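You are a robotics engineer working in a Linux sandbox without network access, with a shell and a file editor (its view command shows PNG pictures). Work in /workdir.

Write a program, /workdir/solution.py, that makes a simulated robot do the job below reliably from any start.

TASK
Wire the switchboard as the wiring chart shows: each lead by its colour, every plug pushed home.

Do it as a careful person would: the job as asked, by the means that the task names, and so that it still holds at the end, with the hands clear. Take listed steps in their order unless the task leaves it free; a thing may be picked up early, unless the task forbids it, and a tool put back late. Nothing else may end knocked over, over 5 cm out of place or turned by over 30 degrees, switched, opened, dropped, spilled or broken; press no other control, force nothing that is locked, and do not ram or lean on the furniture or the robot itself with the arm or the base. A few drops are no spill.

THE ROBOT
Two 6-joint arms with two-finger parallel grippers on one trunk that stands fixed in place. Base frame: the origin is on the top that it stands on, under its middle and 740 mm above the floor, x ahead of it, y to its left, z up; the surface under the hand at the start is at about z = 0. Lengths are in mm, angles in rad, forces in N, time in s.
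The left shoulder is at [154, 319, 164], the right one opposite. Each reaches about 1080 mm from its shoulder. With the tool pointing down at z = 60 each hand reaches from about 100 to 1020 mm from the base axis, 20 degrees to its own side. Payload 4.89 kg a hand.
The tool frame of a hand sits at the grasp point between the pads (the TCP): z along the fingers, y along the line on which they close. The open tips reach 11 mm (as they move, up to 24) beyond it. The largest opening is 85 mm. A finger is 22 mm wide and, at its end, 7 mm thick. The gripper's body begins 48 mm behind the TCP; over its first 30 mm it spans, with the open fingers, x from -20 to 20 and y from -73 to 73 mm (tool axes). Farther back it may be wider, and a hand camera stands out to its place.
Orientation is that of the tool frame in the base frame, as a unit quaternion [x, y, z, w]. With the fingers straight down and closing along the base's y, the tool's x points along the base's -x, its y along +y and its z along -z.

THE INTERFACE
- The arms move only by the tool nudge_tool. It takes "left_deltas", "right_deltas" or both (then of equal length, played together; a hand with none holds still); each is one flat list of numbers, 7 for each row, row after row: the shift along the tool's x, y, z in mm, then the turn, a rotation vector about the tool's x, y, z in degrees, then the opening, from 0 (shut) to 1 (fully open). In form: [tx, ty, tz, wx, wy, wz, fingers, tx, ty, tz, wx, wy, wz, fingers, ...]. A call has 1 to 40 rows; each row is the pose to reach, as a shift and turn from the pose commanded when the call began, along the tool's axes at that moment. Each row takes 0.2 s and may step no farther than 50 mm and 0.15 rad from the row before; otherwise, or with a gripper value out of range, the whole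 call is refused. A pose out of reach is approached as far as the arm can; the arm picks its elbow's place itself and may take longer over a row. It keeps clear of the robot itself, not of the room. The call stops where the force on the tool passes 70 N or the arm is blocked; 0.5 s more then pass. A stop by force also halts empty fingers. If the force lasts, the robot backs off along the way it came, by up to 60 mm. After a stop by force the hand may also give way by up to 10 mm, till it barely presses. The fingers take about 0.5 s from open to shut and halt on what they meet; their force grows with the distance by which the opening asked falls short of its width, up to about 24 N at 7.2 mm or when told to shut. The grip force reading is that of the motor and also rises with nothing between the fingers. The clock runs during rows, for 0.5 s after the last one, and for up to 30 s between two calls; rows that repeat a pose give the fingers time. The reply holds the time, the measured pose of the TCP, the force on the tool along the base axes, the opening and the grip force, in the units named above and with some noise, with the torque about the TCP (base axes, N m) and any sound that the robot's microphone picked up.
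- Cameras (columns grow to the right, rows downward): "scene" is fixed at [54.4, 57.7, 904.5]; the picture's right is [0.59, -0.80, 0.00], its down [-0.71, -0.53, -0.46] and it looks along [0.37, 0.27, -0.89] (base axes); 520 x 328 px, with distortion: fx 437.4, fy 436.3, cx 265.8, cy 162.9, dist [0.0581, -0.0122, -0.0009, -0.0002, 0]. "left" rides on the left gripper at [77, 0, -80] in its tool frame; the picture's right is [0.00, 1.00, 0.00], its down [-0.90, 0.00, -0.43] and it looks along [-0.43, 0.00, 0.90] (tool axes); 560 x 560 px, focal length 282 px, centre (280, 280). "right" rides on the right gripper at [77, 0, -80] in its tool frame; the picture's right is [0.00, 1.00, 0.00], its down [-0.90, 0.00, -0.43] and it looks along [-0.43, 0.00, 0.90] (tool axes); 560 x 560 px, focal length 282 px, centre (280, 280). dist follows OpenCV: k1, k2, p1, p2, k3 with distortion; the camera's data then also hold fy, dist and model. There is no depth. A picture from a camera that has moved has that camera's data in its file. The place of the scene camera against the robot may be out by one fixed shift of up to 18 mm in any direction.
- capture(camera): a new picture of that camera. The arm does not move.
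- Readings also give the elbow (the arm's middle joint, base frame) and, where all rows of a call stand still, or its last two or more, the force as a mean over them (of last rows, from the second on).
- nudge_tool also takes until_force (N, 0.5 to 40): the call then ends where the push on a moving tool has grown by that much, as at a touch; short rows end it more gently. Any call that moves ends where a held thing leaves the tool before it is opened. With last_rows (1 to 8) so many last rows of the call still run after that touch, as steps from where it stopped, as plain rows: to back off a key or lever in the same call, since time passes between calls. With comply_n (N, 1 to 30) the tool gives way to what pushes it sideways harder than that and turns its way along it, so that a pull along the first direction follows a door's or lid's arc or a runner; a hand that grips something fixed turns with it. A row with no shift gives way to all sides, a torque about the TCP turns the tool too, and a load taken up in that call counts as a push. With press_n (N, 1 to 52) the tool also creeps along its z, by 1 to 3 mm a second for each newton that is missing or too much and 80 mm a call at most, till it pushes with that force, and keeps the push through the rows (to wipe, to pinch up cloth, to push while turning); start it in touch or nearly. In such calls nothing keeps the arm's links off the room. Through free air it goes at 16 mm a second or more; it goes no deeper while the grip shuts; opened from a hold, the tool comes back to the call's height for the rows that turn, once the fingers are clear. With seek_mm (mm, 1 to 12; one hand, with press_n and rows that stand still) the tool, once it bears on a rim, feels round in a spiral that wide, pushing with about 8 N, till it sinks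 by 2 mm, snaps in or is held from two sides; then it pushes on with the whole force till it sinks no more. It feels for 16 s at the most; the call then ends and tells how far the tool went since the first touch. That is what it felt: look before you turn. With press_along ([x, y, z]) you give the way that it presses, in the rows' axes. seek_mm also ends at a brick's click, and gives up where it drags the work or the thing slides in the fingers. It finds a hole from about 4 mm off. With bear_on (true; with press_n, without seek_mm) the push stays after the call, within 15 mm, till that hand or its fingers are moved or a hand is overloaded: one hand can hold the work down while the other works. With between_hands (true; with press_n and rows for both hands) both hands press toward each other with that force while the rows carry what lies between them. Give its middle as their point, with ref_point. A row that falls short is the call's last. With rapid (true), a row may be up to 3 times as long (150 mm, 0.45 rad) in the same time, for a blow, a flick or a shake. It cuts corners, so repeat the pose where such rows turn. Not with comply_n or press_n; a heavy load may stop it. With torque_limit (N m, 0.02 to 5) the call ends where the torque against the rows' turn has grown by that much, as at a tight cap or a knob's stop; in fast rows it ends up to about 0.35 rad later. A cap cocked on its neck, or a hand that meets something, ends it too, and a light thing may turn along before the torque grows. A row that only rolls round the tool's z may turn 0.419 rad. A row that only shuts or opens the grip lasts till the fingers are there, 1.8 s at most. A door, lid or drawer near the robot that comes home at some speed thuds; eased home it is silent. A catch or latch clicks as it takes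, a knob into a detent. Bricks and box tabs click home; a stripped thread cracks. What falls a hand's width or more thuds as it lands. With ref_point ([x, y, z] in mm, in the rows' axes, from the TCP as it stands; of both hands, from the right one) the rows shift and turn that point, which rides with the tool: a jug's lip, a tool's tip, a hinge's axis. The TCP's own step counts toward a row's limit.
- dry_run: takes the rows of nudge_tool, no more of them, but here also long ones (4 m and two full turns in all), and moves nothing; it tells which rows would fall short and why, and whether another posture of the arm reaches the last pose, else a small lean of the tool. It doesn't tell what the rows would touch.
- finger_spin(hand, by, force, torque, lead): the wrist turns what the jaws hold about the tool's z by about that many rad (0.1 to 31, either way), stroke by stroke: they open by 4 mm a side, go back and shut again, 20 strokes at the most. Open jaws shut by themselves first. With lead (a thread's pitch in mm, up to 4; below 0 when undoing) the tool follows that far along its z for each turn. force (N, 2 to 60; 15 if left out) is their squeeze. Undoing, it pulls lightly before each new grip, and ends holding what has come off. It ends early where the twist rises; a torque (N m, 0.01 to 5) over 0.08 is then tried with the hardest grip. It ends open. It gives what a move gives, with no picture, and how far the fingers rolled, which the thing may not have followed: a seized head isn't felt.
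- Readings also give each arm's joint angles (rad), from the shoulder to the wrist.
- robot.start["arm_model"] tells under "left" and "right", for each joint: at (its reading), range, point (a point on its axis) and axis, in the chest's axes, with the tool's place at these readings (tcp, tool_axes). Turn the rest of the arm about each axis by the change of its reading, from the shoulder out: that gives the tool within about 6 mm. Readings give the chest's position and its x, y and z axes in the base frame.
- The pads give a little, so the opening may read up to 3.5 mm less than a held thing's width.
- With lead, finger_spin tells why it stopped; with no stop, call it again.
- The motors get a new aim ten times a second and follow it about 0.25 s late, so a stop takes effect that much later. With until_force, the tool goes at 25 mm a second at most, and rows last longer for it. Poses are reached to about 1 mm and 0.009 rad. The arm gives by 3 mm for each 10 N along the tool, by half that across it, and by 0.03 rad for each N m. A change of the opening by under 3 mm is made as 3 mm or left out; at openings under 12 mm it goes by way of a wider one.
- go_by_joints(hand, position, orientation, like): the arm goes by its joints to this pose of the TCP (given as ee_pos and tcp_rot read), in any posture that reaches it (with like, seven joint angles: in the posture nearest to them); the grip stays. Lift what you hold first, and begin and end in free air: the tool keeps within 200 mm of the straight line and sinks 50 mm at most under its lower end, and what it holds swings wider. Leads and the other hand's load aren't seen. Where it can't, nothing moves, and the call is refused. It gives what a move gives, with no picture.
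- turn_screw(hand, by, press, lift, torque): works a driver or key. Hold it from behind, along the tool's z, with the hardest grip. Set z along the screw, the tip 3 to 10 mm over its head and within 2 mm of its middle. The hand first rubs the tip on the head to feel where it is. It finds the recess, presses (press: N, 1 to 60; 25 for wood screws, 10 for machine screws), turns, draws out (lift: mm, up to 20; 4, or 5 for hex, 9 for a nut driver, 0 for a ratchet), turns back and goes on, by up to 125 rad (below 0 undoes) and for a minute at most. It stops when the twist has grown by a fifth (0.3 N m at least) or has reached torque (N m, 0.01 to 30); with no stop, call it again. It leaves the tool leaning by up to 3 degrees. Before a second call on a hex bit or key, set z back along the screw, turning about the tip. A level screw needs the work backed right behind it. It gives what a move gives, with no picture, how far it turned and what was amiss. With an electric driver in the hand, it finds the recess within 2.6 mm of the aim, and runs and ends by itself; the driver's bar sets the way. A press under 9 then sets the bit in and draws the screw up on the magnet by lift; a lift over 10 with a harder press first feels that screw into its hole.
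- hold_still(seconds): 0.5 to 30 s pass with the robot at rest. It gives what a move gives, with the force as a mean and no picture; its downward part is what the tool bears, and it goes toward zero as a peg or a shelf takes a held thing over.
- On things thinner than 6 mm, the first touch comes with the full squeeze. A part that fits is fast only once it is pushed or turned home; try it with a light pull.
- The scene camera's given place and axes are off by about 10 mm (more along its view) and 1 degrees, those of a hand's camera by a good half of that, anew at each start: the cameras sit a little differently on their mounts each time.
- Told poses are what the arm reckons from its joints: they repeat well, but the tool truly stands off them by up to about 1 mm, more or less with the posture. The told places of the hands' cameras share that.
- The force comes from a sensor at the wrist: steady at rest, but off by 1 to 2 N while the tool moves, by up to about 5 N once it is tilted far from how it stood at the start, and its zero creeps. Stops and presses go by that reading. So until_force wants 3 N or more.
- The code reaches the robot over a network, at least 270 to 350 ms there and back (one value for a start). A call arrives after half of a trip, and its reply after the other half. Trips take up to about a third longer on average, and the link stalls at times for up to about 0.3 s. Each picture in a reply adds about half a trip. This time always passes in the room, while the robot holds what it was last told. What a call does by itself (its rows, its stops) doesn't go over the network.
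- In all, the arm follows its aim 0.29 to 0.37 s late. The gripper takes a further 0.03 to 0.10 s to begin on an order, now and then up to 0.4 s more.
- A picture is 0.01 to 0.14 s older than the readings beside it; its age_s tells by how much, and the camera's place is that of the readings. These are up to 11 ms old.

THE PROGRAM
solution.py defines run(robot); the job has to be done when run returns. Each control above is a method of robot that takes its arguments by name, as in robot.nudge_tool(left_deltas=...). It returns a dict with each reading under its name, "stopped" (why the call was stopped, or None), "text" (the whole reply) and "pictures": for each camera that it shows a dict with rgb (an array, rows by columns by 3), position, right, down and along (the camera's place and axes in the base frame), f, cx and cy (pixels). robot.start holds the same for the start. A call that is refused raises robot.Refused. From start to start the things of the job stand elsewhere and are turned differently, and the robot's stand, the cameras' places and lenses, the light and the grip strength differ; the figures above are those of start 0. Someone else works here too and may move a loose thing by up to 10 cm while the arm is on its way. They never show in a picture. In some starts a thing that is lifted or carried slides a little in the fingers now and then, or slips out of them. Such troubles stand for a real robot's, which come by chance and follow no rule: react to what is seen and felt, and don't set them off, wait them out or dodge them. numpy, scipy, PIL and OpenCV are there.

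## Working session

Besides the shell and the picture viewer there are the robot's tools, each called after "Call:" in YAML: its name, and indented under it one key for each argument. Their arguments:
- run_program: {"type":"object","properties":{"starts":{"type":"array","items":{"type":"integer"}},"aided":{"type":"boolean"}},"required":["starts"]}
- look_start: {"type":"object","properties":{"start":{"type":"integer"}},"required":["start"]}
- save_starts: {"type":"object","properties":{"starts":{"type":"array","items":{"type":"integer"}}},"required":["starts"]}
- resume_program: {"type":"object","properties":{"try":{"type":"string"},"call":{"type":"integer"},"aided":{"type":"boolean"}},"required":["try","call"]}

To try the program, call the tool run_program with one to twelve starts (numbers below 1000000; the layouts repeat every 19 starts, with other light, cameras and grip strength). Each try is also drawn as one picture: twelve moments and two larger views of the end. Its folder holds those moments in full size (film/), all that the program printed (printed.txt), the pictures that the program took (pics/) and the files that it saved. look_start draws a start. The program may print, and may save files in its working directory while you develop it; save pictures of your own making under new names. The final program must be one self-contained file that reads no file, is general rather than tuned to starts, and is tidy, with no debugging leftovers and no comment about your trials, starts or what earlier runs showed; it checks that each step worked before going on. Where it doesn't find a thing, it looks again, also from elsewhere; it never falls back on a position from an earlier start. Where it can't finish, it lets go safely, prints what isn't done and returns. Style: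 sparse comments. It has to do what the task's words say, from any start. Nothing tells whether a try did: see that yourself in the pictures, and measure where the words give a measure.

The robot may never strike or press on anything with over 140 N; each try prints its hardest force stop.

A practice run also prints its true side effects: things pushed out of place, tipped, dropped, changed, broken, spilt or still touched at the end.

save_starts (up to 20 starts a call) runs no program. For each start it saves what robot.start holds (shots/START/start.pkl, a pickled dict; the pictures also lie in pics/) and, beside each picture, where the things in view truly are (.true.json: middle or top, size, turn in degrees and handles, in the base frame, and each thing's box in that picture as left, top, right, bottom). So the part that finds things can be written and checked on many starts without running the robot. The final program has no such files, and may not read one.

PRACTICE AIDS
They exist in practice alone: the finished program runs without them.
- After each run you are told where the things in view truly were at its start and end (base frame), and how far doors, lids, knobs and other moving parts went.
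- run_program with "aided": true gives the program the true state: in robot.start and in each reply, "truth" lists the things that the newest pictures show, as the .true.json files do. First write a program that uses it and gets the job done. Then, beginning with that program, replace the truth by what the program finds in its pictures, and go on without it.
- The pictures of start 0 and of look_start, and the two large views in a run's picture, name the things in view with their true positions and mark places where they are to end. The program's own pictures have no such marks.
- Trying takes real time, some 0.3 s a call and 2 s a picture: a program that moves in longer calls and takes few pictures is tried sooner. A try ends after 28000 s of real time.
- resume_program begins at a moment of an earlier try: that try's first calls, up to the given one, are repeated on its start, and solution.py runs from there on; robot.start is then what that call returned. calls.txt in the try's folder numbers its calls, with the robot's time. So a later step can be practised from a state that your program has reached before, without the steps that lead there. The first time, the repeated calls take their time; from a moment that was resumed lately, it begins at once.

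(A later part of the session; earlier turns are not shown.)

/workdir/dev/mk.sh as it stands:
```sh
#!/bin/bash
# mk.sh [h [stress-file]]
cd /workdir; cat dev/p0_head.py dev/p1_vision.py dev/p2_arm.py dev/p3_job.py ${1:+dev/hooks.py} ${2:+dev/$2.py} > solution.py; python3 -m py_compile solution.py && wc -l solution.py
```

Call:
run_program:
  starts: [700001,700002,700003,700004,700005,700006,700007,700008,700009,700010,700011,700012]
  aided: true

```text
start 700001: the program ran to its end; ended at 597 s after 409 calls; force stops 0; side effects: none; picture: runs/021_start700001/film.png
truly, at the start (base frame, mm): brown lead middle [251.0, 96.0, 6.0]; brown plug middle [305.0, 148.0, 6.0], turned -72.0 degrees; brown plug middle [326.0, 108.0, 6.0], turned -57.0 degrees; red lead middle [282.0, 352.0, 3.0]; red plug middle [344.0, 401.0, 6.0], turned -77.0 degrees; red plug middle [360.0, 335.0, 6.0], turned -77.0 degrees; yellow lead middle [288.0, 227.0, 3.0]; yellow plug middle [352.0, 275.0, 6.0], turned -78.0 degrees; yellow plug middle [366.0, 209.0, 6.0], turned -78.0 degrees; blue lead middle [249.0, 272.0, 2.0]; blue plug middle [375.0, 499.0, 6.0], turned -90.0 degrees; blue plug middle [379.0, 49.0, 6.0], turned -87.0 degrees; pump plunger middle [430.0, -95.0, 60.0], turned -90.0 degrees; pump barrel middle [360.0, -95.0, 52.0], turned -90.0 degrees; wiring chart middle [638.0, 255.0, 132.0], turned -90.0 degrees; leaflet middle [629.0, -265.0, 133.0], turned -90.0 degrees
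truly, at the end (base frame, mm): brown lead middle [349.0, 401.0, 28.0]; brown plug middle [417.0, 340.0, 36.0], turned -90.0 degrees; red lead middle [345.0, 254.0, 31.0]; red plug middle [417.0, 290.0, 36.0], turned -89.0 degrees; red plug middle [417.0, 220.0, 36.0], turned -90.0 degrees; yellow lead middle [345.0, 135.0, 29.0]; yellow plug middle [417.0, 170.0, 36.0], turned -90.0 degrees; yellow plug middle [417.0, 100.0, 36.0], turned -91.0 degrees; blue lead middle [268.0, 244.0, 11.0]; blue plug middle [417.0, 410.0, 36.0], turned -91.0 degrees; blue plug middle [417.0, 50.0, 36.0], turned -90.0 degrees; dip tube middle [285.0, -95.0, 57.0], turned -90.0 degrees; pump barrel middle [360.0, -95.0, 52.0], turned -90.0 degrees; pump plunger middle [430.0, -95.0, 60.0], turned -90.0 degrees; leaflet middle [629.0, -265.0, 133.0], turned -90.0 degrees; starch bottle middle [310.0, -245.0, 64.0], turned -90.0 degrees

start 700002: the program ran to its end; ended at 585 s after 408 calls; force stops 0; side effects: none; picture: runs/021_start700002/film.png
truly, at the start (base frame, mm): brown lead middle [253.0, 119.0, 5.0]; brown plug middle [307.0, 177.0, 6.0], turned -67.0 degrees; brown plug middle [332.0, 116.0, 6.0], turned -66.0 degrees; red lead middle [301.0, 376.0, 3.0]; red plug middle [379.0, 390.0, 6.0], turned -105.0 degrees; red plug middle [361.0, 324.0, 6.0], turned -105.0 degrees; yellow lead middle [316.0, 257.0, 3.0]; yellow plug middle [389.0, 288.0, 6.0], turned -92.0 degrees; yellow plug middle [386.0, 220.0, 6.0], turned -92.0 degrees; blue lead middle [259.0, 279.0, 2.0]; blue plug middle [396.0, 499.0, 6.0], turned -92.0 degrees; blue plug middle [378.0, 49.0, 6.0], turned -92.0 degrees; pump plunger middle [430.0, -95.0, 60.0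], turned -90.0 degrees; pump barrel middle [360.0, -95.0, 52.0], turned -90.0 degrees; dip tube middle [285.0, -95.0, 57.0], turned -90.0 degrees; wiring chart middle [638.0, 255.0, 132.0], turned -90.0 degrees
truly, at the end (base frame, mm): brown lead middle [349.0, 401.0, 26.0]; brown plug middle [417.0, 460.0, 36.0], turned -90.0 degrees; brown plug middle [417.0, 340.0, 36.0], turned -90.0 degrees; red lead middle [345.0, 255.0, 29.0]; red plug middle [417.0, 290.0, 36.0], turned -90.0 degrees; red plug middle [417.0, 220.0, 36.0], turned -91.0 degrees; yellow lead middle [345.0, 136.0, 29.0]; yellow plug middle [417.0, 170.0, 36.0], turned -90.0 degrees; yellow plug middle [417.0, 100.0, 36.0], turned -91.0 degrees; blue lead middle [268.0, 242.0, 10.0]; blue plug middle [417.0, 410.0, 36.0], turned -90.0 degrees; blue plug middle [417.0, 50.0, 36.0], turned -90.0 degrees; dip tube middle [285.0, -95.0, 57.0], turned -90.0 degrees; pump barrel middle [360.0, -95.0, 52.0], turned -90.0 degrees; pump plunger middle [430.0, -95.0, 60.0], turned -90.0 degrees; leaflet middle [629.0, -265.0, 133.0], turned -90.0 degrees

start 700003: the program ran to its end; ended at 598 s after 415 calls; force stops 0; side effects: none; picture: runs/021_start700003/film.png
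truly, at the start (base frame, mm): brown lead middle [268.0, 147.0, 3.0]; brown plug middle [337.0, 186.0, 6.0], turned -86.0 degrees; brown plug middle [342.0, 118.0, 6.0], turned -86.0 degrees; red lead middle [293.0, 384.0, 3.0]; red plug middle [367.0, 414.0, 6.0], turned -93.0 degrees; red plug middle [364.0, 346.0, 6.0], turned -93.0 degrees; yellow lead middle [258.0, 262.0, 3.0]; yellow plug middle [321.0, 310.0, 6.0], turned -78.0 degrees; yellow plug middle [335.0, 244.0, 6.0], turned -78.0 degrees; blue lead middle [222.0, 245.0, 2.0]; blue plug middle [311.0, 488.0, 6.0], turned -80.0 degrees; blue plug middle [386.0, 45.0, 6.0], turned -80.0 degrees; pump plunger middle [430.0, -95.0, 60.0], turned -90.0 degrees; pump barrel middle [360.0, -95.0, 52.0], turned -90.0 degrees; dip tube middle [285.0, -95.0, 57.0], turned -90.0 degrees; wiring chart middle [636.0, 252.0, 132.0], turned -89.0 degrees
truly, at the end (base frame, mm): brown lead middle [349.0, 401.0, 27.0]; brown plug middle [417.0, 460.0, 36.0], turned -90.0 degrees; brown plug middle [417.0, 340.0, 36.0], turned -90.0 degrees; red lead middle [345.0, 254.0, 29.0]; red plug middle [417.0, 290.0, 36.0], turned -90.0 degrees; red plug middle [417.0, 220.0, 36.0], turned -90.0 degrees; yellow lead middle [345.0, 134.0, 29.0]; yellow plug middle [417.0, 170.0, 36.0], turned -90.0 degrees; yellow plug middle [417.0, 100.0, 36.0], turned -90.0 degrees; blue lead middle [267.0, 234.0, 11.0]; blue plug middle [417.0, 410.0, 36.0], turned -90.0 degrees; blue plug middle [417.0, 50.0, 36.0], turned -90.0 degrees; dip tube middle [285.0, -95.0, 57.0], turned -90.0 degrees; pump barrel middle [360.0, -95.0, 52.0], turned -90.0 degrees; pump plunger middle [430.0, -95.0, 60.0], turned -90.0 degrees; leaflet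 middle [629.0, -265.0, 133.0], turned -90.0 degrees

start 700004: the program ran to its end; ended at 573 s after 400 calls; force stops 0; side effects: none; picture: runs/021_start700004/film.png
truly, at the start (base frame, mm): brown lead middle [301.0, 60.0, 3.0]; brown plug middle [339.0, 130.0, 6.0], turned -54.0 degrees; brown plug middle [379.0, 75.0, 6.0], turned -54.0 degrees; red lead middle [286.0, 405.0, 3.0]; red plug middle [365.0, 418.0, 6.0], turned -106.0 degrees; red plug middle [346.0, 352.0, 6.0], turned -106.0 degrees; yellow lead middle [303.0, 210.0, 3.0]; yellow plug middle [371.0, 250.0, 6.0], turned -85.0 degrees; yellow plug middle [378.0, 183.0, 6.0], turned -85.0 degrees; blue lead middle [212.0, 222.0, 2.0]; blue plug middle [316.0, 459.0, 6.0], turned -84.0 degrees; blue plug middle [362.0, 11.0, 6.0], turned -84.0 degrees; pump barrel middle [360.0, -95.0, 52.0], turned -90.0 degrees; pump plunger middle [430.0, -95.0, 60.0], turned -90.0 degrees; dip tube middle [285.0, -95.0, 57.0], turned -90.0 degrees; starch bottle middle [310.0, -245.0, 64.0], turned -90.0 degrees
truly, at the end (base frame, mm): brown lead middle [349.0, 401.0, 27.0]; brown plug middle [417.0, 340.0, 36.0], turned -90.0 degrees; red lead middle [345.0, 255.0, 28.0]; red plug middle [417.0, 290.0, 35.0], turned -90.0 degrees; red plug middle [417.0, 220.0, 36.0], turned -90.0 degrees; yellow lead middle [345.0, 135.0, 29.0]; yellow plug middle [417.0, 170.0, 36.0], turned -90.0 degrees; yellow plug middle [417.0, 100.0, 36.0], turned -90.0 degrees; blue lead middle [267.0, 222.0, 11.0]; blue plug middle [417.0, 410.0, 36.0], turned -90.0 degrees; blue plug middle [417.0, 50.0, 36.0], turned -90.0 degrees; dip tube middle [285.0, -95.0, 57.0], turned -90.0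 degrees; pump barrel middle [360.0, -95.0, 52.0], turned -90.0 degrees; pump plunger middle [430.0, -95.0, 60.0], turned -90.0 degrees; starch bottle middle [310.0, -245.0, 64.0], turned -90.0 degrees; spray head middle [445.0, -299.0, 25.0], turned -90.0 degrees

start 700005: the program ran to its end; ended at 596 s after 409 calls; force stops 0; side effects: none; picture: runs/021_start700005/film.png
truly, at the start (base frame, mm): brown lead middle [240.0, 91.0, 6.0]; brown plug middle [265.0, 167.0, 10.0], turned -43.0 degrees; brown plug middle [318.0, 117.0, 6.0], turned -47.0 degrees; red lead middle [256.0, 380.0, 3.0]; red plug middle [334.0, 396.0, 6.0], turned -104.0 degrees; red plug middle [318.0, 330.0, 6.0], turned -103.0 degrees; yellow lead middle [285.0, 201.0, 3.0]; yellow plug middle [348.0, 251.0, 6.0], turned -77.0 degrees; yellow plug middle [363.0, 184.0, 6.0], turned -77.0 degrees; blue lead middle [233.0, 199.0, 2.0]; blue plug middle [328.0, 442.0, 6.0], turned -82.0 degrees; blue plug middle [395.0, -3.0, 6.0], turned -82.0 degrees; pump plunger middle [430.0, -95.0, 60.0], turned -90.0 degrees; pump barrel middle [360.0, -95.0, 52.0], turned -90.0 degrees; dip tube middle [285.0, -95.0, 57.0], turned -90.0 degrees; wiring chart middle [633.0, 250.0, 132.0], turned -91.0 degrees
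truly, at the end (base frame, mm): brown lead middle [349.0, 402.0, 28.0]; brown plug middle [417.0, 460.0, 37.0], turned -91.0 degrees; brown plug middle [417.0, 340.0, 36.0], turned -91.0 degrees; red lead middle [345.0, 255.0, 30.0]; red plug middle [417.0, 290.0, 36.0], turned -90.0 degrees; red plug middle [417.0, 220.0, 36.0], turned -90.0 degrees; yellow lead middle [345.0, 134.0, 30.0]; yellow plug middle [417.0, 170.0, 36.0], turned -89.0 degrees; yellow plug middle [417.0, 100.0, 36.0], turned -90.0 degrees; blue lead middle [271.0, 216.0, 11.0]; blue plug middle [417.0, 410.0, 36.0], turned -90.0 degrees; blue plug middle [417.0, 50.0, 36.0], turned -90.0 degrees; dip tube middle [285.0, -95.0, 57.0], turned -90.0 degrees; pump barrel middle [360.0, -95.0, 52.0], turned -90.0 degrees; pump plunger middle [430.0, -95.0, 60.0], turned -90.0 degrees; leaflet middle [629.0, -265.0, 133.0], turned -90.0 degrees

start 700006: the program ran to its end; ended at 581 s after 404 calls; force stops 0; side effects: none; picture: runs/021_start700006/film.png
truly, at the start (base frame, mm): brown lead middle [259.0, 173.0, 3.0]; brown plug middle [338.0, 185.0, 6.0], turned -107.0 degrees; brown plug middle [319.0, 120.0, 6.0], turned -107.0 degrees; red lead middle [290.0, 388.0, 3.0]; red plug middle [370.0, 393.0, 6.0], turned -112.0 degrees; red plug middle [345.0, 330.0, 6.0], turned -112.0 degrees; yellow lead middle [284.0, 267.0, 3.0]; yellow plug middle [360.0, 290.0, 6.0], turned -98.0 degrees; yellow plug middle [351.0, 223.0, 6.0], turned -98.0 degrees; blue lead middle [204.0, 232.0, 2.0]; blue plug middle [337.0, 455.0, 6.0], turned -91.0 degrees; blue plug middle [328.0, 5.0, 6.0], turned -91.0 degrees; pump plunger middle [430.0, -95.0, 60.0],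 turned -90.0 degrees; pump barrel middle [360.0, -95.0, 52.0], turned -90.0 degrees; dip tube middle [285.0, -95.0, 57.0], turned -90.0 degrees; wiring chart middle [643.0, 227.0, 132.0], turned -90.0 degrees
truly, at the end (base frame, mm): brown lead middle [349.0, 400.0, 27.0]; brown plug middle [417.0, 340.0, 36.0], turned -90.0 degrees; red lead middle [345.0, 255.0, 28.0]; red plug middle [417.0, 290.0, 36.0], turned -90.0 degrees; red plug middle [417.0, 220.0, 36.0], turned -90.0 degrees; yellow lead middle [345.0, 134.0, 29.0]; yellow plug middle [417.0, 170.0, 36.0], turned -90.0 degrees; yellow plug middle [417.0, 100.0, 36.0], turned -90.0 degrees; blue lead middle [266.0, 230.0, 10.0]; blue plug middle [417.0, 410.0, 36.0], turned -90.0 degrees; blue plug middle [417.0, 50.0, 36.0], turned -90.0 degrees; dip tube middle [285.0, -95.0, 57.0], turned -90.0 degrees; pump barrel middle [360.0, -95.0, 52.0], turned -90.0 degrees; pump plunger middle [430.0, -95.0, 60.0], turned -90.0 degrees; leaflet middle [629.0, -265.0, 133.0], turned -90.0 degrees; starch bottle middle [310.0, -245.0, 64.0], turned -90.0 degrees

start 700007: the program ran to its end; ended at 589 s after 410 calls; force stops 0; side effects: none; picture: runs/021_start700007/film.png
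truly, at the start (base frame, mm): brown lead middle [318.0, 117.0, 3.0]; brown plug middle [386.0, 159.0, 6.0], turned -84.0 degrees; brown plug middle [393.0, 91.0, 6.0], turned -84.0 degrees; red lead middle [285.0, 429.0, 5.0]; red plug middle [360.0, 415.0, 6.0], turned -127.0 degrees; red plug middle [326.0, 359.0, 6.0], turned -126.0 degrees; yellow lead middle [311.0, 254.0, 3.0]; yellow plug middle [374.0, 304.0, 6.0], turned -77.0 degrees; yellow plug middle [389.0, 238.0, 6.0], turned -77.0 degrees; blue lead middle [250.0, 241.0, 3.0]; blue plug middle [363.0, 469.0, 7.0], turned -84.0 degrees; blue plug middle [393.0, 14.0, 6.0], turned -90.0 degrees; pump plunger middle [430.0, -95.0, 60.0], turned -90.0 degrees; pump barrel middle [360.0, -95.0, 52.0], turned -90.0 degrees; wiring chart middle [638.0, 255.0, 132.0], turned -90.0 degrees; dip tube middle [285.0, -95.0, 57.0], turned -90.0 degrees
truly, at the end (base frame, mm): brown lead middle [349.0, 400.0, 27.0]; brown plug middle [417.0, 340.0, 36.0], turned -90.0 degrees; red lead middle [346.0, 254.0, 27.0]; red plug middle [417.0, 290.0, 36.0], turned -90.0 degrees; red plug middle [417.0, 220.0, 36.0], turned -90.0 degrees; yellow lead middle [345.0, 134.0, 29.0]; yellow plug middle [417.0, 170.0, 36.0], turned -89.0 degrees; yellow plug middle [417.0, 100.0, 36.0], turned -90.0 degrees; blue lead middle [269.0, 232.0, 11.0]; blue plug middle [417.0, 410.0, 36.0], turned -90.0 degrees; blue plug middle [417.0, 50.0, 36.0], turned -90.0 degrees; dip tube middle [285.0, -95.0, 57.0], turned -90.0 degrees; pump barrel middle [360.0, -95.0, 52.0], turned -90.0 degrees; pump plunger middle [430.0, -95.0, 60.0], turned -90.0 degrees; starch bottle middle [310.0, -245.0, 64.0], turned -90.0 degrees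; leaflet middle [629.0, -265.0, 133.0], turned -90.0 degrees

start 700008: the program ran to its end; ended at 571 s after 406 calls; force stops 0; side effects: none; picture: runs/021_start700008/film.png
truly, at the start (base frame, mm): brown lead middle [284.0, 112.0, 3.0]; brown plug middle [355.0, 148.0, 6.0], turned -88.0 degrees; brown plug middle [357.0, 80.0, 6.0], turned -88.0 degrees; red lead middle [309.0, 390.0, 3.0]; red plug middle [388.0, 399.0, 6.0], turned -109.0 degrees; red plug middle [366.0, 335.0, 6.0], turned -109.0 degrees; yellow lead middle [265.0, 257.0, 3.0]; yellow plug middle [338.0, 289.0, 6.0], turned -91.0 degrees; yellow plug middle [337.0, 221.0, 6.0], turned -91.0 degrees; blue lead middle [238.0, 267.0, 2.0]; blue plug middle [390.0, 477.0, 6.0], turned -96.0 degrees; blue plug middle [340.0, 29.0, 6.0], turned -96.0 degrees; pump plunger middle [430.0, -95.0, 60.0], turned -90.0 degrees; pump barrel middle [360.0, -95.0, 52.0], turned -90.0 degrees; dip tube middle [285.0, -95.0, 57.0], turned -90.0 degrees; wiring chart middle [640.0, 218.0, 132.0], turned -89.0 degrees
truly, at the end (base frame, mm): brown lead middle [349.0, 401.0, 27.0]; brown plug middle [417.0, 340.0, 36.0], turned -90.0 degrees; red lead middle [345.0, 255.0, 28.0]; red plug middle [417.0, 290.0, 36.0], turned -90.0 degrees; red plug middle [417.0, 220.0, 36.0], turned -90.0 degrees; yellow lead middle [345.0, 134.0, 28.0]; yellow plug middle [417.0, 170.0, 36.0], turned -90.0 degrees; yellow plug middle [417.0, 100.0, 36.0], turned -90.0 degrees; blue lead middle [268.0, 242.0, 10.0]; blue plug middle [417.0, 410.0, 36.0], turned -90.0 degrees; blue plug middle [417.0, 50.0, 36.0], turned -90.0 degrees; dip tube middle [285.0, -95.0, 57.0], turned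 -90.0 degrees; pump barrel middle [360.0, -95.0, 52.0], turned -90.0 degrees; pump plunger middle [430.0, -95.0, 60.0], turned -90.0 degrees; leaflet middle [629.0, -265.0, 133.0], turned -90.0 degrees; starch bottle middle [310.0, -245.0, 64.0], turned -90.0 degrees

start 700009: the program ran to its end; ended at 586 s after 411 calls; force stops 0; side effects: none; picture: runs/021_start700009/film.png
truly, at the start (base frame, mm): brown lead middle [304.0, 150.0, 3.0]; brown plug middle [384.0, 155.0, 6.0], turned -112.0 degrees; brown plug middle [359.0, 92.0, 6.0], turned -111.0 degrees; red lead middle [283.0, 368.0, 3.0]; red plug middle [327.0, 434.0, 6.0], turned -59.0 degrees; red plug middle [362.0, 376.0, 6.0], turned -59.0 degrees; yellow lead middle [277.0, 247.0, 3.0]; yellow plug middle [341.0, 295.0, 6.0], turned -78.0 degrees; yellow plug middle [354.0, 229.0, 6.0], turned -78.0 degrees; blue lead middle [233.0, 273.0, 2.0]; blue plug middle [392.0, 477.0, 6.0], turned -98.0 degrees; blue plug middle [327.0, 32.0, 6.0], turned -98.0 degrees; pump plunger middle [430.0, -95.0, 60.0], turned -90.0 degrees; pump barrel middle [360.0, -95.0, 52.0], turned -90.0 degrees; dip tube middle [285.0, -95.0, 57.0], turned -90.0 degrees; wiring chart middle [640.0, 275.0, 132.0], turned -90.0 degrees
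truly, at the end (base frame, mm): brown lead middle [349.0, 400.0, 26.0]; brown plug middle [417.0, 460.0, 35.0], turned -89.0 degrees; brown plug middle [417.0, 340.0, 36.0], turned -90.0 degrees; red lead middle [345.0, 254.0, 28.0]; red plug middle [417.0, 290.0, 36.0], turned -90.0 degrees; red plug middle [417.0, 220.0, 36.0], turned -90.0 degrees; yellow lead middle [345.0, 134.0, 29.0]; yellow plug middle [417.0, 170.0, 36.0], turned -90.0 degrees; yellow plug middle [417.0, 100.0, 36.0], turned -90.0 degrees; blue lead middle [268.0, 241.0, 10.0]; blue plug middle [417.0, 410.0, 36.0], turned -90.0 degrees; blue plug middle [417.0, 50.0, 36.0], turned -90.0 degrees; dip tube middle [285.0, -95.0, 57.0], turned -90.0 degrees; pump barrel middle [360.0, -95.0, 52.0], turned -90.0 degrees; pump plunger middle [430.0, -95.0, 60.0], turned -90.0 degrees; starch bottle middle [310.0, -245.0, 64.0], turned -90.0 degrees

start 700010: the program ran to its end; ended at 597 s after 408 calls; force stops 0; side effects: none; picture: runs/021_start700010/film.png
truly, at the start (base frame, mm): brown lead middle [231.0, 122.0, 5.0]; brown plug middle [278.0, 184.0, 6.0], turned -63.0 degrees; brown plug middle [312.0, 128.0, 6.0], turned -63.0 degrees; red lead middle [283.0, 387.0, 3.0]; red plug middle [361.0, 386.0, 6.0], turned -115.0 degrees; red plug middle [339.0, 335.0, 6.0], turned -109.0 degrees; yellow lead middle [295.0, 226.0, 3.0]; yellow plug middle [367.0, 249.0, 6.0], turned -91.0 degrees; yellow plug middle [366.0, 181.0, 6.0], turned -91.0 degrees; blue lead middle [233.0, 310.0, 3.0]; blue plug middle [397.0, 519.0, 6.0], turned -93.0 degrees; blue plug middle [335.0, 68.0, 6.0], turned -101.0 degrees; pump plunger middle [430.0, -95.0, 60.0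], turned -90.0 degrees; pump barrel middle [360.0, -95.0, 52.0], turned -90.0 degrees; dip tube middle [285.0, -95.0, 57.0], turned -90.0 degrees; starch bottle middle [310.0, -245.0, 64.0], turned -90.0 degrees
truly, at the end (base frame, mm): brown lead middle [349.0, 401.0, 26.0]; brown plug middle [417.0, 340.0, 36.0], turned -90.0 degrees; red lead middle [345.0, 255.0, 28.0]; red plug middle [417.0, 290.0, 36.0], turned -90.0 degrees; red plug middle [417.0, 220.0, 36.0], turned -90.0 degrees; yellow lead middle [346.0, 144.0, 28.0]; yellow plug middle [417.0, 170.0, 36.0], turned -90.0 degrees; yellow plug middle [417.0, 100.0, 36.0], turned -90.0 degrees; blue lead middle [268.0, 239.0, 10.0]; blue plug middle [417.0, 410.0, 36.0], turned -90.0 degrees; blue plug middle [417.0, 50.0, 36.0], turned -90.0 degrees; dip tube middle [285.0, -95.0, 57.0], turned -90.0 degrees; pump barrel middle [360.0, -95.0, 52.0], turned -90.0 degrees; pump plunger middle [430.0, -95.0, 60.0], turned -90.0 degrees; starch bottle middle [310.0, -245.0, 64.0], turned -90.0 degrees; spray head middle [445.0, -300.0, 25.0], turned -90.0 degrees

start 700011: the program ran to its end; ended at 618 s after 402 calls; force stops 0; side effects: none; picture: runs/021_start700011/film.png
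truly, at the start (base frame, mm): brown lead middle [232.0, 207.0, 4.0]; brown plug middle [303.0, 244.0, 7.0], turned -87.0 degrees; brown plug middle [307.0, 176.0, 6.0], turned -87.0 degrees; red lead middle [287.0, 406.0, 3.0]; red plug middle [366.0, 415.0, 6.0], turned -109.0 degrees; red plug middle [344.0, 350.0, 6.0], turned -109.0 degrees; yellow lead middle [286.0, 229.0, 3.0]; yellow plug middle [344.0, 283.0, 6.0], turned -72.0 degrees; yellow plug middle [365.0, 218.0, 6.0], turned -72.0 degrees; blue lead middle [212.0, 294.0, 2.0]; blue plug middle [340.0, 518.0, 6.0], turned -90.0 degrees; blue plug middle [340.0, 68.0, 6.0], turned -90.0 degrees; pump barrel middle [360.0, -95.0, 52.0], turned -90.0 degrees; pump plunger middle [430.0, -95.0, 60.0], turned -90.0 degrees; dip tube middle [285.0, -95.0, 57.0], turned -90.0 degrees; wiring chart middle [638.0, 273.0, 132.0], turned -89.0 degrees
truly, at the end (base frame, mm): brown lead middle [349.0, 401.0, 26.0]; brown plug middle [417.0, 460.0, 36.0], turned -90.0 degrees; brown plug middle [417.0, 340.0, 36.0], turned -90.0 degrees; red lead middle [345.0, 254.0, 28.0]; red plug middle [417.0, 290.0, 36.0], turned -90.0 degrees; red plug middle [417.0, 220.0, 36.0], turned -90.0 degrees; yellow lead middle [345.0, 134.0, 28.0]; yellow plug middle [417.0, 170.0, 36.0], turned -90.0 degrees; yellow plug middle [417.0, 100.0, 36.0], turned -90.0 degrees; blue lead middle [267.0, 241.0, 10.0]; blue plug middle [417.0, 410.0, 36.0], turned -90.0 degrees; blue plug middle [417.0, 50.0, 36.0], turned -90.0 degrees; dip tube middle [285.0, -95.0, 57.0], turned -90.0 degrees; pump barrel middle [360.0, -95.0, 52.0], turned -90.0 degrees; pump plunger middle [430.0, -95.0, 60.0], turned -90.0 degrees; starch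 bottle middle [310.0, -245.0, 64.0], turned -90.0 degrees

start 700012: the program ran to its end; ended at 617 s after 410 calls; force stops 0; side effects: none; picture: runs/021_start700012/film.png
truly, at the start (base frame, mm): brown lead middle [280.0, 122.0, 3.0]; brown plug middle [358.0, 142.0, 6.0], turned -100.0 degrees; brown plug middle [346.0, 75.0, 6.0], turned -100.0 degrees; red lead middle [269.0, 350.0, 3.0]; red plug middle [340.0, 384.0, 6.0], turned -90.0 degrees; red plug middle [341.0, 316.0, 6.0], turned -90.0 degrees; yellow lead middle [257.0, 226.0, 3.0]; yellow plug middle [322.0, 272.0, 6.0], turned -80.0 degrees; yellow plug middle [334.0, 205.0, 6.0], turned -80.0 degrees; blue lead middle [239.0, 269.0, 2.0]; blue plug middle [368.0, 493.0, 6.0], turned -90.0 degrees; blue plug middle [367.0, 43.0, 6.0], turned -90.0 degrees; pump barrel middle [360.0, -95.0, 52.0], turned -90.0 degrees; pump plunger middle [430.0, -95.0, 60.0], turned -90.0 degrees; dip tube middle [285.0, -95.0, 57.0], turned -90.0 degrees; wiring chart middle [638.0, 246.0, 132.0], turned -88.0 degrees
truly, at the end (base frame, mm): brown lead middle [349.0, 401.0, 27.0]; brown plug middle [417.0, 460.0, 36.0], turned -90.0 degrees; brown plug middle [417.0, 340.0, 36.0], turned -90.0 degrees; red lead middle [345.0, 255.0, 29.0]; red plug middle [417.0, 290.0, 36.0], turned -90.0 degrees; red plug middle [417.0, 220.0, 36.0], turned -90.0 degrees; yellow lead middle [345.0, 135.0, 27.0]; yellow plug middle [417.0, 170.0, 36.0], turned -90.0 degrees; yellow plug middle [417.0, 100.0, 36.0], turned -90.0 degrees; blue lead middle [267.0, 239.0, 11.0]; blue plug middle [417.0, 410.0, 36.0], turned -90.0 degrees; blue plug middle [417.0, 50.0, 36.0], turned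 -90.0 degrees; dip tube middle [285.0, -95.0, 57.0], turned -90.0 degrees; pump barrel middle [360.0, -95.0, 52.0], turned -90.0 degrees; pump plunger middle [430.0, -95.0, 60.0], turned -90.0 degrees; starch bottle middle [310.0, -245.0, 64.0], turned -90.0 degrees
```

```bash
cd /workdir; cp solution.py dev/v021_hooks.py; python3 dev/sum.py 021; ls runs/021_start700001; cat runs/021_start700001/printed.txt | head; df -h /workdir | tail -1; du -sh runs; dev/mk.sh; cp solution.py dev/final_a.py
```

```text
== 021_start700001 wire 8 park 1 again 7 cord 0 aside 0 seek 0 wide 0 ['END cpu 41 ']
== 021_start700002 wire 8 park 1 again 7 cord 0 aside 0 seek 0 wide 0 ['END cpu 45 ']
== 021_start700003 wire 8 park 1 again 7 cord 0 aside 0 seek 0 wide 0 ['END cpu 43 ']
== 021_start700004 wire 8 park 1 again 7 cord 0 aside 0 seek 0 wide 0 ['END cpu 40 ']
== 021_start700005 wire 8 park 1 again 7 cord 0 aside 0 seek 0 wide 0 ['END cpu 41 ']
    70 hold err holds held(-3.0,18.3,t0) TRUE held(-3.1,18.1,t4) w12.8
== 021_start700006 wire 8 park 1 again 7 cord 0 aside 0 seek 0 wide 0 ['END cpu 44 ']
== 021_start700007 wire 8 park 1 again 7 cord 0 aside 0 seek 0 wide 0 ['END cpu 43 ']
== 021_start700008 wire 8 park 1 again 7 cord 0 aside 0 seek 0 wide 0 ['END cpu 44 ']
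== 021_start700009 wire 8 park 1 again 7 cord 0 aside 0 seek 0 wide 0 ['END cpu 44 ']
    63 hold err holds held(-3.1,16.9,t6) TRUE held(-3.8,17.4,t2) w12.2
== 021_start700010 wire 8 park 1 again 7 cord 0 aside 0 seek 0 wide 0 ['END cpu 42 ']
== 021_start700011 wire 8 park 1 again 7 cord 0 aside 0 seek 0 wide 0 ['END cpu 44 ']
== 021_start700012 wire 8 park 1 again 7 cord 0 aside 0 seek 0 wide 0 ['END cpu 43 ']
calls.txt
film
film.png
log.pkl
out.txt
pics
printed.txt
solution.py
/dev/vda        252G  9.6G   72G  12% /
8.1G	runs
1195 solution.py
```

Call:
run_program:
  starts: [810000,810001,810002,810003,810004,810005,810006,810007,810008,810009]

```text
start 810000: the program ran to its end; ended at 600 s after 402 calls; force stops 0; side effects: none; picture: runs/022_start810000/film.png
truly, at the start (base frame, mm): brown lead middle [304.0, 150.0, 3.0]; brown plug middle [384.0, 155.0, 6.0], turned -112.0 degrees; brown plug middle [359.0, 92.0, 6.0], turned -111.0 degrees; red lead middle [283.0, 368.0, 3.0]; red plug middle [327.0, 434.0, 6.0], turned -59.0 degrees; red plug middle [362.0, 376.0, 6.0], turned -59.0 degrees; yellow lead middle [277.0, 247.0, 3.0]; yellow plug middle [340.0, 295.0, 6.0], turned -78.0 degrees; yellow plug middle [354.0, 229.0, 6.0], turned -78.0 degrees; blue lead middle [233.0, 273.0, 2.0]; blue plug middle [392.0, 477.0, 6.0], turned -98.0 degrees; blue plug middle [327.0, 32.0, 6.0], turned -98.0 degrees; pump plunger middle [430.0, -95.0, 60.0], turned -90.0 degrees; pump barrel middle [360.0, -95.0, 52.0], turned -90.0 degrees; wiring chart middle [640.0, 276.0, 132.0], turned -90.0 degrees; dip tube middle [285.0, -95.0, 57.0], turned -90.0 degrees
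truly, at the end (base frame, mm): brown lead middle [349.0, 402.0, 27.0]; brown plug middle [417.0, 340.0, 36.0], turned -90.0 degrees; red lead middle [345.0, 255.0, 29.0]; red plug middle [417.0, 290.0, 36.0], turned -91.0 degrees; red plug middle [417.0, 220.0, 36.0], turned -91.0 degrees; yellow lead middle [345.0, 135.0, 29.0]; yellow plug middle [417.0, 170.0, 36.0], turned -90.0 degrees; yellow plug middle [417.0, 100.0, 36.0], turned -90.0 degrees; blue lead middle [267.0, 241.0, 10.0]; blue plug middle [417.0, 410.0, 36.0], turned -90.0 degrees; blue plug middle [417.0, 50.0, 36.0], turned -90.0 degrees; dip tube middle [285.0, -95.0, 57.0], turned -90.0 degrees; pump barrel middle [360.0, -95.0, 52.0], turned -90.0 degrees; pump plunger middle [430.0, -95.0, 60.0], turned -90.0 degrees; starch bottle middle [310.0, -245.0, 64.0], turned -90.0 degrees; leaflet middle [629.0, -265.0, 133.0], turned -90.0 degrees

start 810001: the program ran to its end; ended at 575 s after 395 calls; force stops 0; side effects: none; picture: runs/022_start810001/film.png
truly, at the start (base frame, mm): brown lead middle [231.0, 122.0, 5.0]; brown plug middle [278.0, 184.0, 6.0], turned -63.0 degrees; brown plug middle [312.0, 128.0, 6.0], turned -63.0 degrees; red lead middle [283.0, 388.0, 3.0]; red plug middle [360.0, 386.0, 6.0], turned -115.0 degrees; red plug middle [339.0, 335.0, 6.0], turned -109.0 degrees; yellow lead middle [295.0, 226.0, 3.0]; yellow plug middle [367.0, 249.0, 6.0], turned -91.0 degrees; yellow plug middle [366.0, 181.0, 6.0], turned -91.0 degrees; blue lead middle [233.0, 310.0, 3.0]; blue plug middle [397.0, 519.0, 6.0], turned -93.0 degrees; blue plug middle [335.0, 68.0, 6.0], turned -101.0 degrees; pump barrel middle [360.0, -95.0, 52.0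], turned -90.0 degrees; pump plunger middle [430.0, -95.0, 60.0], turned -90.0 degrees; dip tube middle [285.0, -95.0, 57.0], turned -90.0 degrees; wiring chart middle [638.0, 255.0, 132.0], turned -90.0 degrees
truly, at the end (base frame, mm): brown lead middle [349.0, 401.0, 26.0]; brown plug middle [417.0, 460.0, 36.0], turned -90.0 degrees; brown plug middle [417.0, 340.0, 36.0], turned -90.0 degrees; red lead middle [345.0, 255.0, 28.0]; red plug middle [417.0, 290.0, 36.0], turned -90.0 degrees; red plug middle [417.0, 220.0, 36.0], turned -90.0 degrees; yellow lead middle [346.0, 145.0, 28.0]; yellow plug middle [417.0, 170.0, 36.0], turned -90.0 degrees; yellow plug middle [417.0, 100.0, 36.0], turned -91.0 degrees; blue lead middle [267.0, 239.0, 10.0]; blue plug middle [417.0, 410.0, 36.0], turned -90.0 degrees; blue plug middle [417.0, 50.0, 36.0], turned -90.0 degrees; dip tube middle [285.0, -95.0, 57.0], turned -90.0 degrees; pump barrel middle [360.0, -95.0, 52.0], turned -90.0 degrees; pump plunger middle [430.0, -95.0, 60.0], turned -90.0 degrees; starch bottle middle [310.0, -245.0, 64.0], turned -90.0 degrees

start 810002: the program ran to its end; ended at 611 s after 404 calls; force stops 0; side effects: none; picture: runs/022_start810002/film.png
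truly, at the start (base frame, mm): brown lead middle [232.0, 207.0, 4.0]; brown plug middle [303.0, 244.0, 7.0], turned -87.0 degrees; brown plug middle [307.0, 176.0, 6.0], turned -87.0 degrees; red lead middle [287.0, 406.0, 3.0]; red plug middle [366.0, 415.0, 6.0], turned -109.0 degrees; red plug middle [344.0, 350.0, 6.0], turned -109.0 degrees; yellow lead middle [286.0, 229.0, 3.0]; yellow plug middle [344.0, 283.0, 6.0], turned -72.0 degrees; yellow plug middle [365.0, 218.0, 6.0], turned -72.0 degrees; blue lead middle [212.0, 294.0, 2.0]; blue plug middle [340.0, 518.0, 6.0], turned -90.0 degrees; blue plug middle [340.0, 68.0, 6.0], turned -90.0 degrees; pump plunger middle [430.0, -95.0, 60.0], turned -90.0 degrees; pump barrel middle [360.0, -95.0, 52.0], turned -90.0 degrees; dip tube middle [285.0, -95.0, 57.0], turned -90.0 degrees; starch bottle middle [310.0, -245.0, 64.0], turned -90.0 degrees
truly, at the end (base frame, mm): brown lead middle [349.0, 401.0, 26.0]; brown plug middle [417.0, 460.0, 36.0], turned -90.0 degrees; brown plug middle [417.0, 340.0, 36.0], turned -90.0 degrees; red lead middle [345.0, 254.0, 28.0]; red plug middle [417.0, 290.0, 36.0], turned -90.0 degrees; red plug middle [417.0, 220.0, 36.0], turned -90.0 degrees; yellow lead middle [345.0, 134.0, 28.0]; yellow plug middle [417.0, 170.0, 36.0], turned -90.0 degrees; yellow plug middle [417.0, 100.0, 36.0], turned -90.0 degrees; blue lead middle [267.0, 240.0, 10.0]; blue plug middle [417.0, 410.0, 36.0], turned -90.0 degrees; blue plug middle [417.0, 50.0, 36.0], turned -90.0 degrees; dip tube middle [285.0, -95.0, 57.0], turned -90.0 degrees; pump barrel middle [360.0, -95.0, 52.0], turned -90.0 degrees; pump plunger middle [430.0, -95.0, 60.0], turned -90.0 degrees;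 starch bottle middle [310.0, -245.0, 64.0], turned -90.0 degrees

start 810003: the program ran to its end; ended at 728 s after 483 calls; force stops 0; side effects: none; picture: runs/022_start810003/film.png
truly, at the start (base frame, mm): brown lead middle [280.0, 122.0, 3.0]; brown plug middle [358.0, 142.0, 6.0], turned -100.0 degrees; brown plug middle [346.0, 75.0, 6.0], turned -100.0 degrees; red lead middle [269.0, 350.0, 3.0]; red plug middle [340.0, 384.0, 6.0], turned -90.0 degrees; red plug middle [341.0, 316.0, 6.0], turned -90.0 degrees; yellow lead middle [257.0, 226.0, 3.0]; yellow plug middle [322.0, 272.0, 6.0], turned -80.0 degrees; yellow plug middle [334.0, 205.0, 6.0], turned -80.0 degrees; blue lead middle [239.0, 269.0, 2.0]; blue plug middle [368.0, 493.0, 6.0], turned -90.0 degrees; blue plug middle [367.0, 43.0, 6.0], turned -90.0 degrees; pump plunger middle [430.0, -95.0, 60.0], turned -90.0 degrees; pump barrel middle [360.0, -95.0, 52.0], turned -90.0 degrees; dip tube middle [285.0, -95.0, 57.0], turned -90.0 degrees; wiring chart middle [638.0, 246.0, 132.0], turned -88.0 degrees
truly, at the end (base frame, mm): brown lead middle [349.0, 401.0, 26.0]; brown plug middle [417.0, 340.0, 36.0], turned -90.0 degrees; red lead middle [345.0, 255.0, 29.0]; red plug middle [417.0, 290.0, 36.0], turned -91.0 degrees; red plug middle [417.0, 220.0, 36.0], turned -91.0 degrees; yellow lead middle [346.0, 136.0, 24.0]; yellow plug middle [417.0, 170.0, 36.0], turned -90.0 degrees; yellow plug middle [417.0, 100.0, 36.0], turned -90.0 degrees; blue lead middle [267.0, 241.0, 10.0]; blue plug middle [417.0, 410.0, 36.0], turned -90.0 degrees; blue plug middle [417.0, 50.0, 36.0], turned -90.0 degrees; dip tube middle [285.0, -95.0, 57.0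], turned -90.0 degrees; pump barrel middle [360.0, -95.0, 52.0], turned -90.0 degrees; pump plunger middle [430.0, -95.0, 60.0], turned -90.0 degrees; leaflet middle [629.0, -265.0, 133.0], turned -90.0 degrees; starch bottle middle [310.0, -245.0, 64.0], turned -90.0 degrees

start 810004: the program ran to its end; ended at 598 s after 415 calls; force stops 0; side effects: none; picture: runs/022_start810004/film.png
truly, at the start (base frame, mm): brown lead middle [302.0, 97.0, 3.0]; brown plug middle [351.0, 157.0, 6.0], turned -60.0 degrees; brown plug middle [385.0, 98.0, 6.0], turned -60.0 degrees; red lead middle [263.0, 395.0, 3.0]; red plug middle [342.0, 392.0, 6.0], turned -118.0 degrees; red plug middle [310.0, 331.0, 6.0], turned -118.0 degrees; yellow lead middle [304.0, 280.0, 3.0]; yellow plug middle [381.0, 300.0, 6.0], turned -101.0 degrees; yellow plug middle [368.0, 234.0, 6.0], turned -101.0 degrees; blue lead middle [229.0, 292.0, 2.0]; blue plug middle [371.0, 508.0, 6.0], turned -94.0 degrees; blue plug middle [342.0, 59.0, 6.0], turned -94.0 degrees; wiring chart middle [637.0, 189.0, 132.0], turned -89.0 degrees; pump plunger middle [430.0, -95.0, 60.0], turned -90.0 degrees; pump barrel middle [360.0, -95.0, 52.0], turned -90.0 degrees; dip tube middle [285.0, -95.0, 57.0], turned -90.0 degrees
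truly, at the end (base frame, mm): brown lead middle [349.0, 404.0, 26.0]; brown plug middle [417.0, 460.0, 36.0], turned -90.0 degrees; brown plug middle [417.0, 340.0, 36.0], turned -90.0 degrees; red lead middle [345.0, 254.0, 28.0]; red plug middle [417.0, 290.0, 36.0], turned -90.0 degrees; red plug middle [417.0, 220.0, 36.0], turned -90.0 degrees; yellow lead middle [346.0, 135.0, 26.0]; yellow plug middle [417.0, 170.0, 36.0], turned -90.0 degrees; yellow plug middle [417.0, 100.0, 36.0], turned -90.0 degrees; blue lead middle [267.0, 240.0, 10.0]; blue plug middle [417.0, 410.0, 36.0], turned -90.0 degrees; blue plug middle [417.0, 50.0, 36.0], turned -90.0 degrees; dip tube middle [285.0, -95.0, 57.0], turned -90.0 degrees; pump barrel middle [360.0, -95.0, 52.0], turned -90.0 degrees; pump plunger middle [430.0, -95.0, 60.0], turned -90.0 degrees; starch bottle middle [310.0, -245.0, 64.0], turned -90.0 degrees

start 810005: the program ran to its end; ended at 601 s after 399 calls; force stops 0; side effects: none; picture: runs/022_start810005/film.png
truly, at the start (base frame, mm): brown lead middle [232.0, 152.0, 3.0]; brown plug middle [301.0, 193.0, 6.0], turned -83.0 degrees; brown plug middle [308.0, 126.0, 6.0], turned -85.0 degrees; red lead middle [263.0, 385.0, 3.0]; red plug middle [342.0, 386.0, 6.0], turned -115.0 degrees; red plug middle [314.0, 324.0, 6.0], turned -115.0 degrees; yellow lead middle [297.0, 209.0, 3.0]; yellow plug middle [354.0, 265.0, 6.0], turned -71.0 degrees; yellow plug middle [377.0, 201.0, 6.0], turned -71.0 degrees; blue lead middle [205.0, 235.0, 2.0]; blue plug middle [360.0, 442.0, 6.0], turned -97.0 degrees; blue plug middle [303.0, -4.0, 6.0], turned -97.0 degrees; pump plunger middle [430.0, -95.0, 60.0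], turned -90.0 degrees; pump barrel middle [360.0, -95.0, 52.0], turned -90.0 degrees; dip tube middle [285.0, -95.0, 57.0], turned -90.0 degrees; starch bottle middle [310.0, -245.0, 64.0], turned -90.0 degrees
truly, at the end (base frame, mm): brown lead middle [349.0, 401.0, 28.0]; brown plug middle [417.0, 340.0, 36.0], turned -90.0 degrees; red lead middle [345.0, 255.0, 29.0]; red plug middle [417.0, 290.0, 36.0], turned -90.0 degrees; red plug middle [417.0, 220.0, 36.0], turned -90.0 degrees; yellow lead middle [345.0, 135.0, 29.0]; yellow plug middle [417.0, 170.0, 36.0], turned -90.0 degrees; yellow plug middle [417.0, 100.0, 36.0], turned -90.0 degrees; blue lead middle [266.0, 233.0, 10.0]; blue plug middle [417.0, 410.0, 36.0], turned -90.0 degrees; blue plug middle [417.0, 50.0, 36.0], turned -90.0 degrees; dip tube middle [285.0, -95.0, 57.0], turned -90.0 degrees; pump barrel middle [360.0, -95.0, 52.0], turned -90.0 degrees; pump plunger middle [430.0, -95.0, 60.0], turned -90.0 degrees; starch bottle middle [310.0, -245.0, 64.0], turned -90.0 degrees; spray head middle [445.0, -299.0, 25.0], turned -90.0 degrees

start 810006: the program ran to its end; ended at 634 s after 418 calls; force stops 0; side effects: none; picture: runs/022_start810006/film.png
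truly, at the start (base frame, mm): brown lead middle [231.0, 175.0, 5.0]; brown plug middle [308.0, 189.0, 6.0], turned -106.0 degrees; brown plug middle [293.0, 122.0, 6.0], turned -106.0 degrees; red lead middle [272.0, 365.0, 3.0]; red plug middle [325.0, 424.0, 6.0], turned -67.0 degrees; red plug middle [351.0, 361.0, 6.0], turned -67.0 degrees; yellow lead middle [308.0, 252.0, 3.0]; yellow plug middle [371.0, 299.0, 6.0], turned -78.0 degrees; yellow plug middle [385.0, 233.0, 6.0], turned -78.0 degrees; blue lead middle [239.0, 242.0, 2.0]; blue plug middle [367.0, 466.0, 6.0], turned -90.0 degrees; blue plug middle [367.0, 16.0, 6.0], turned -92.0 degrees; pump plunger middle [430.0, -95.0, 60.0], turned -90.0 degrees; pump barrel middle [360.0, -95.0, 52.0], turned -90.0 degrees; dip tube middle [285.0, -95.0, 57.0], turned -90.0 degrees; starch bottle middle [310.0, -245.0, 64.0], turned -90.0 degrees
truly, at the end (base frame, mm): brown lead middle [349.0, 400.0, 27.0]; brown plug middle [417.0, 460.0, 36.0], turned -89.0 degrees; brown plug middle [417.0, 340.0, 36.0], turned -90.0 degrees; red lead middle [345.0, 254.0, 30.0]; red plug middle [417.0, 290.0, 36.0], turned -90.0 degrees; red plug middle [417.0, 220.0, 36.0], turned -90.0 degrees; yellow lead middle [345.0, 134.0, 30.0]; yellow plug middle [417.0, 170.0, 36.0], turned -89.0 degrees; yellow plug middle [417.0, 100.0, 36.0], turned -90.0 degrees; blue lead middle [268.0, 236.0, 11.0]; blue plug middle [417.0, 410.0, 36.0], turned -90.0 degrees; blue plug middle [417.0, 50.0, 36.0], turned -90.0 degrees; dip tube middle [285.0, -95.0, 57.0], turned -90.0 degrees; pump barrel middle [360.0, -95.0, 52.0], turned -90.0 degrees; pump plunger middle [430.0, -95.0, 60.0], turned -90.0 degrees;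 starch bottle middle [310.0, -245.0, 64.0], turned -90.0 degrees

start 810007: the program ran to its end; ended at 610 s after 417 calls; force stops 0; side effects: none; picture: runs/022_start810007/film.png
truly, at the start (base frame, mm): brown lead middle [318.0, 163.0, 3.0]; brown plug middle [394.0, 191.0, 6.0], turned -93.0 degrees; brown plug middle [387.0, 123.0, 6.0], turned -95.0 degrees; red lead middle [250.0, 334.0, 3.0]; red plug middle [306.0, 392.0, 6.0], turned -66.0 degrees; red plug middle [325.0, 337.0, 6.0], turned -60.0 degrees; yellow lead middle [262.0, 261.0, 4.0]; yellow plug middle [341.0, 273.0, 6.0], turned -105.0 degrees; yellow plug middle [322.0, 213.0, 6.0], turned -103.0 degrees; blue lead middle [230.0, 195.0, 2.0]; blue plug middle [315.0, 439.0, 6.0], turned -80.0 degrees; blue plug middle [396.0, -4.0, 6.0], turned -80.0 degrees; pump plunger middle [430.0, -95.0, 60.0], turned -90.0 degrees; pump barrel middle [360.0, -95.0, 52.0], turned -90.0 degrees; dip tube middle [285.0, -95.0, 57.0], turned -90.0 degrees; wiring chart middle [638.0, 255.0, 132.0], turned -90.0 degrees
truly, at the end (base frame, mm): brown lead middle [349.0, 400.0, 28.0]; brown plug middle [417.0, 340.0, 36.0], turned -90.0 degrees; red lead middle [345.0, 254.0, 29.0]; red plug middle [417.0, 290.0, 36.0], turned -90.0 degrees; red plug middle [417.0, 220.0, 36.0], turned -90.0 degrees; yellow lead middle [346.0, 135.0, 26.0]; yellow plug middle [417.0, 170.0, 36.0], turned -90.0 degrees; yellow plug middle [417.0, 100.0, 36.0], turned -90.0 degrees; blue lead middle [271.0, 215.0, 11.0]; blue plug middle [417.0, 410.0, 36.0], turned -90.0 degrees; blue plug middle [417.0, 50.0, 36.0], turned -90.0 degrees; dip tube middle [285.0, -95.0, 57.0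], turned -90.0 degrees; pump barrel middle [360.0, -95.0, 52.0], turned -90.0 degrees; pump plunger middle [430.0, -95.0, 60.0], turned -90.0 degrees; leaflet middle [629.0, -265.0, 133.0], turned -90.0 degrees; starch bottle middle [310.0, -245.0, 64.0], turned -90.0 degrees

start 810008: the program ran to its end; ended at 627 s after 414 calls; force stops 0; side effects: none; picture: runs/022_start810008/film.png
truly, at the start (base frame, mm): brown lead middle [267.0, 139.0, 3.0]; brown plug middle [345.0, 158.0, 6.0], turned -101.0 degrees; brown plug middle [331.0, 91.0, 6.0], turned -101.0 degrees; red lead middle [274.0, 415.0, 3.0]; red plug middle [353.0, 418.0, 6.0], turned -113.0 degrees; red plug middle [327.0, 356.0, 6.0], turned -113.0 degrees; yellow lead middle [295.0, 226.0, 3.0]; yellow plug middle [347.0, 286.0, 6.0], turned -66.0 degrees; yellow plug middle [375.0, 224.0, 6.0], turned -66.0 degrees; blue lead middle [215.0, 264.0, 2.0]; blue plug middle [316.0, 502.0, 6.0], turned -84.0 degrees; blue plug middle [367.0, 55.0, 6.0], turned -83.0 degrees; pump plunger middle [430.0, -95.0, 60.0], turned -90.0 degrees; pump barrel middle [360.0, -95.0, 52.0], turned -90.0 degrees; dip tube middle [285.0, -95.0, 57.0], turned -90.0 degrees; wiring chart middle [638.0, 255.0, 132.0], turned -90.0 degrees
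truly, at the end (base frame, mm): brown lead middle [349.0, 401.0, 27.0]; brown plug middle [417.0, 340.0, 36.0], turned -90.0 degrees; red lead middle [345.0, 254.0, 28.0]; red plug middle [417.0, 290.0, 36.0], turned -90.0 degrees; red plug middle [417.0, 220.0, 36.0], turned -90.0 degrees; yellow lead middle [345.0, 135.0, 28.0]; yellow plug middle [417.0, 170.0, 36.0], turned -90.0 degrees; yellow plug middle [417.0, 100.0, 36.0], turned -90.0 degrees; blue lead middle [267.0, 241.0, 10.0]; blue plug middle [417.0, 410.0, 36.0], turned -90.0 degrees; blue plug middle [417.0, 50.0, 36.0], turned -90.0 degrees; dip tube middle [285.0, -95.0, 57.0], turned -90.0 degrees; pump barrel middle [360.0, -95.0, 52.0], turned -90.0 degrees; pump plunger middle [430.0, -95.0, 60.0], turned -90.0 degrees; starch bottle middle [310.0, -245.0, 64.0], turned -90.0 degrees; spray head middle [445.0, -300.0, 25.0], turned -90.0 degrees

start 810009: the program ran to its end; ended at 576 s after 402 calls; force stops 0; side effects: none; picture: runs/022_start810009/film.png
truly, at the start (base frame, mm): brown lead middle [305.0, 111.0, 3.0]; brown plug middle [383.0, 130.0, 6.0], turned -102.0 degrees; brown plug middle [369.0, 63.0, 6.0], turned -101.0 degrees; red lead middle [258.0, 361.0, 3.0]; red plug middle [323.0, 407.0, 6.0], turned -80.0 degrees; red plug middle [335.0, 340.0, 6.0], turned -80.0 degrees; yellow lead middle [284.0, 204.0, 3.0]; yellow plug middle [326.0, 272.0, 6.0], turned -56.0 degrees; yellow plug middle [363.0, 215.0, 6.0], turned -56.0 degrees; blue lead middle [245.0, 257.0, 2.0]; blue plug middle [379.0, 478.0, 6.0], turned -92.0 degrees; blue plug middle [366.0, 29.0, 6.0], turned -92.0 degrees; pump barrel middle [360.0, -95.0, 52.0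], turned -90.0 degrees; pump plunger middle [430.0, -95.0, 60.0], turned -90.0 degrees; dip tube middle [285.0, -95.0, 57.0], turned -90.0 degrees; starch bottle middle [310.0, -245.0, 64.0], turned -90.0 degrees
truly, at the end (base frame, mm): brown lead middle [349.0, 400.0, 27.0]; brown plug middle [417.0, 460.0, 36.0], turned -89.0 degrees; brown plug middle [417.0, 340.0, 36.0], turned -90.0 degrees; red lead middle [346.0, 254.0, 27.0]; red plug middle [417.0, 290.0, 36.0], turned -90.0 degrees; red plug middle [417.0, 220.0, 36.0], turned -90.0 degrees; yellow lead middle [345.0, 134.0, 29.0]; yellow plug middle [417.0, 170.0, 36.0], turned -89.0 degrees; yellow plug middle [417.0, 100.0, 36.0], turned -90.0 degrees; blue lead middle [268.0, 242.0, 10.0]; blue plug middle [417.0, 410.0, 36.0], turned -90.0 degrees; blue plug middle [417.0, 50.0, 36.0], turned -90.0 degrees; dip tube middle [285.0, -95.0, 57.0], turned -90.0 degrees; pump barrel middle [360.0, -95.0, 52.0], turned -90.0 degrees; pump plunger middle [430.0, -95.0, 60.0], turned -90.0 degrees; starch bottle middle [310.0, -245.0, 64.0], turned -90.0 degrees
```

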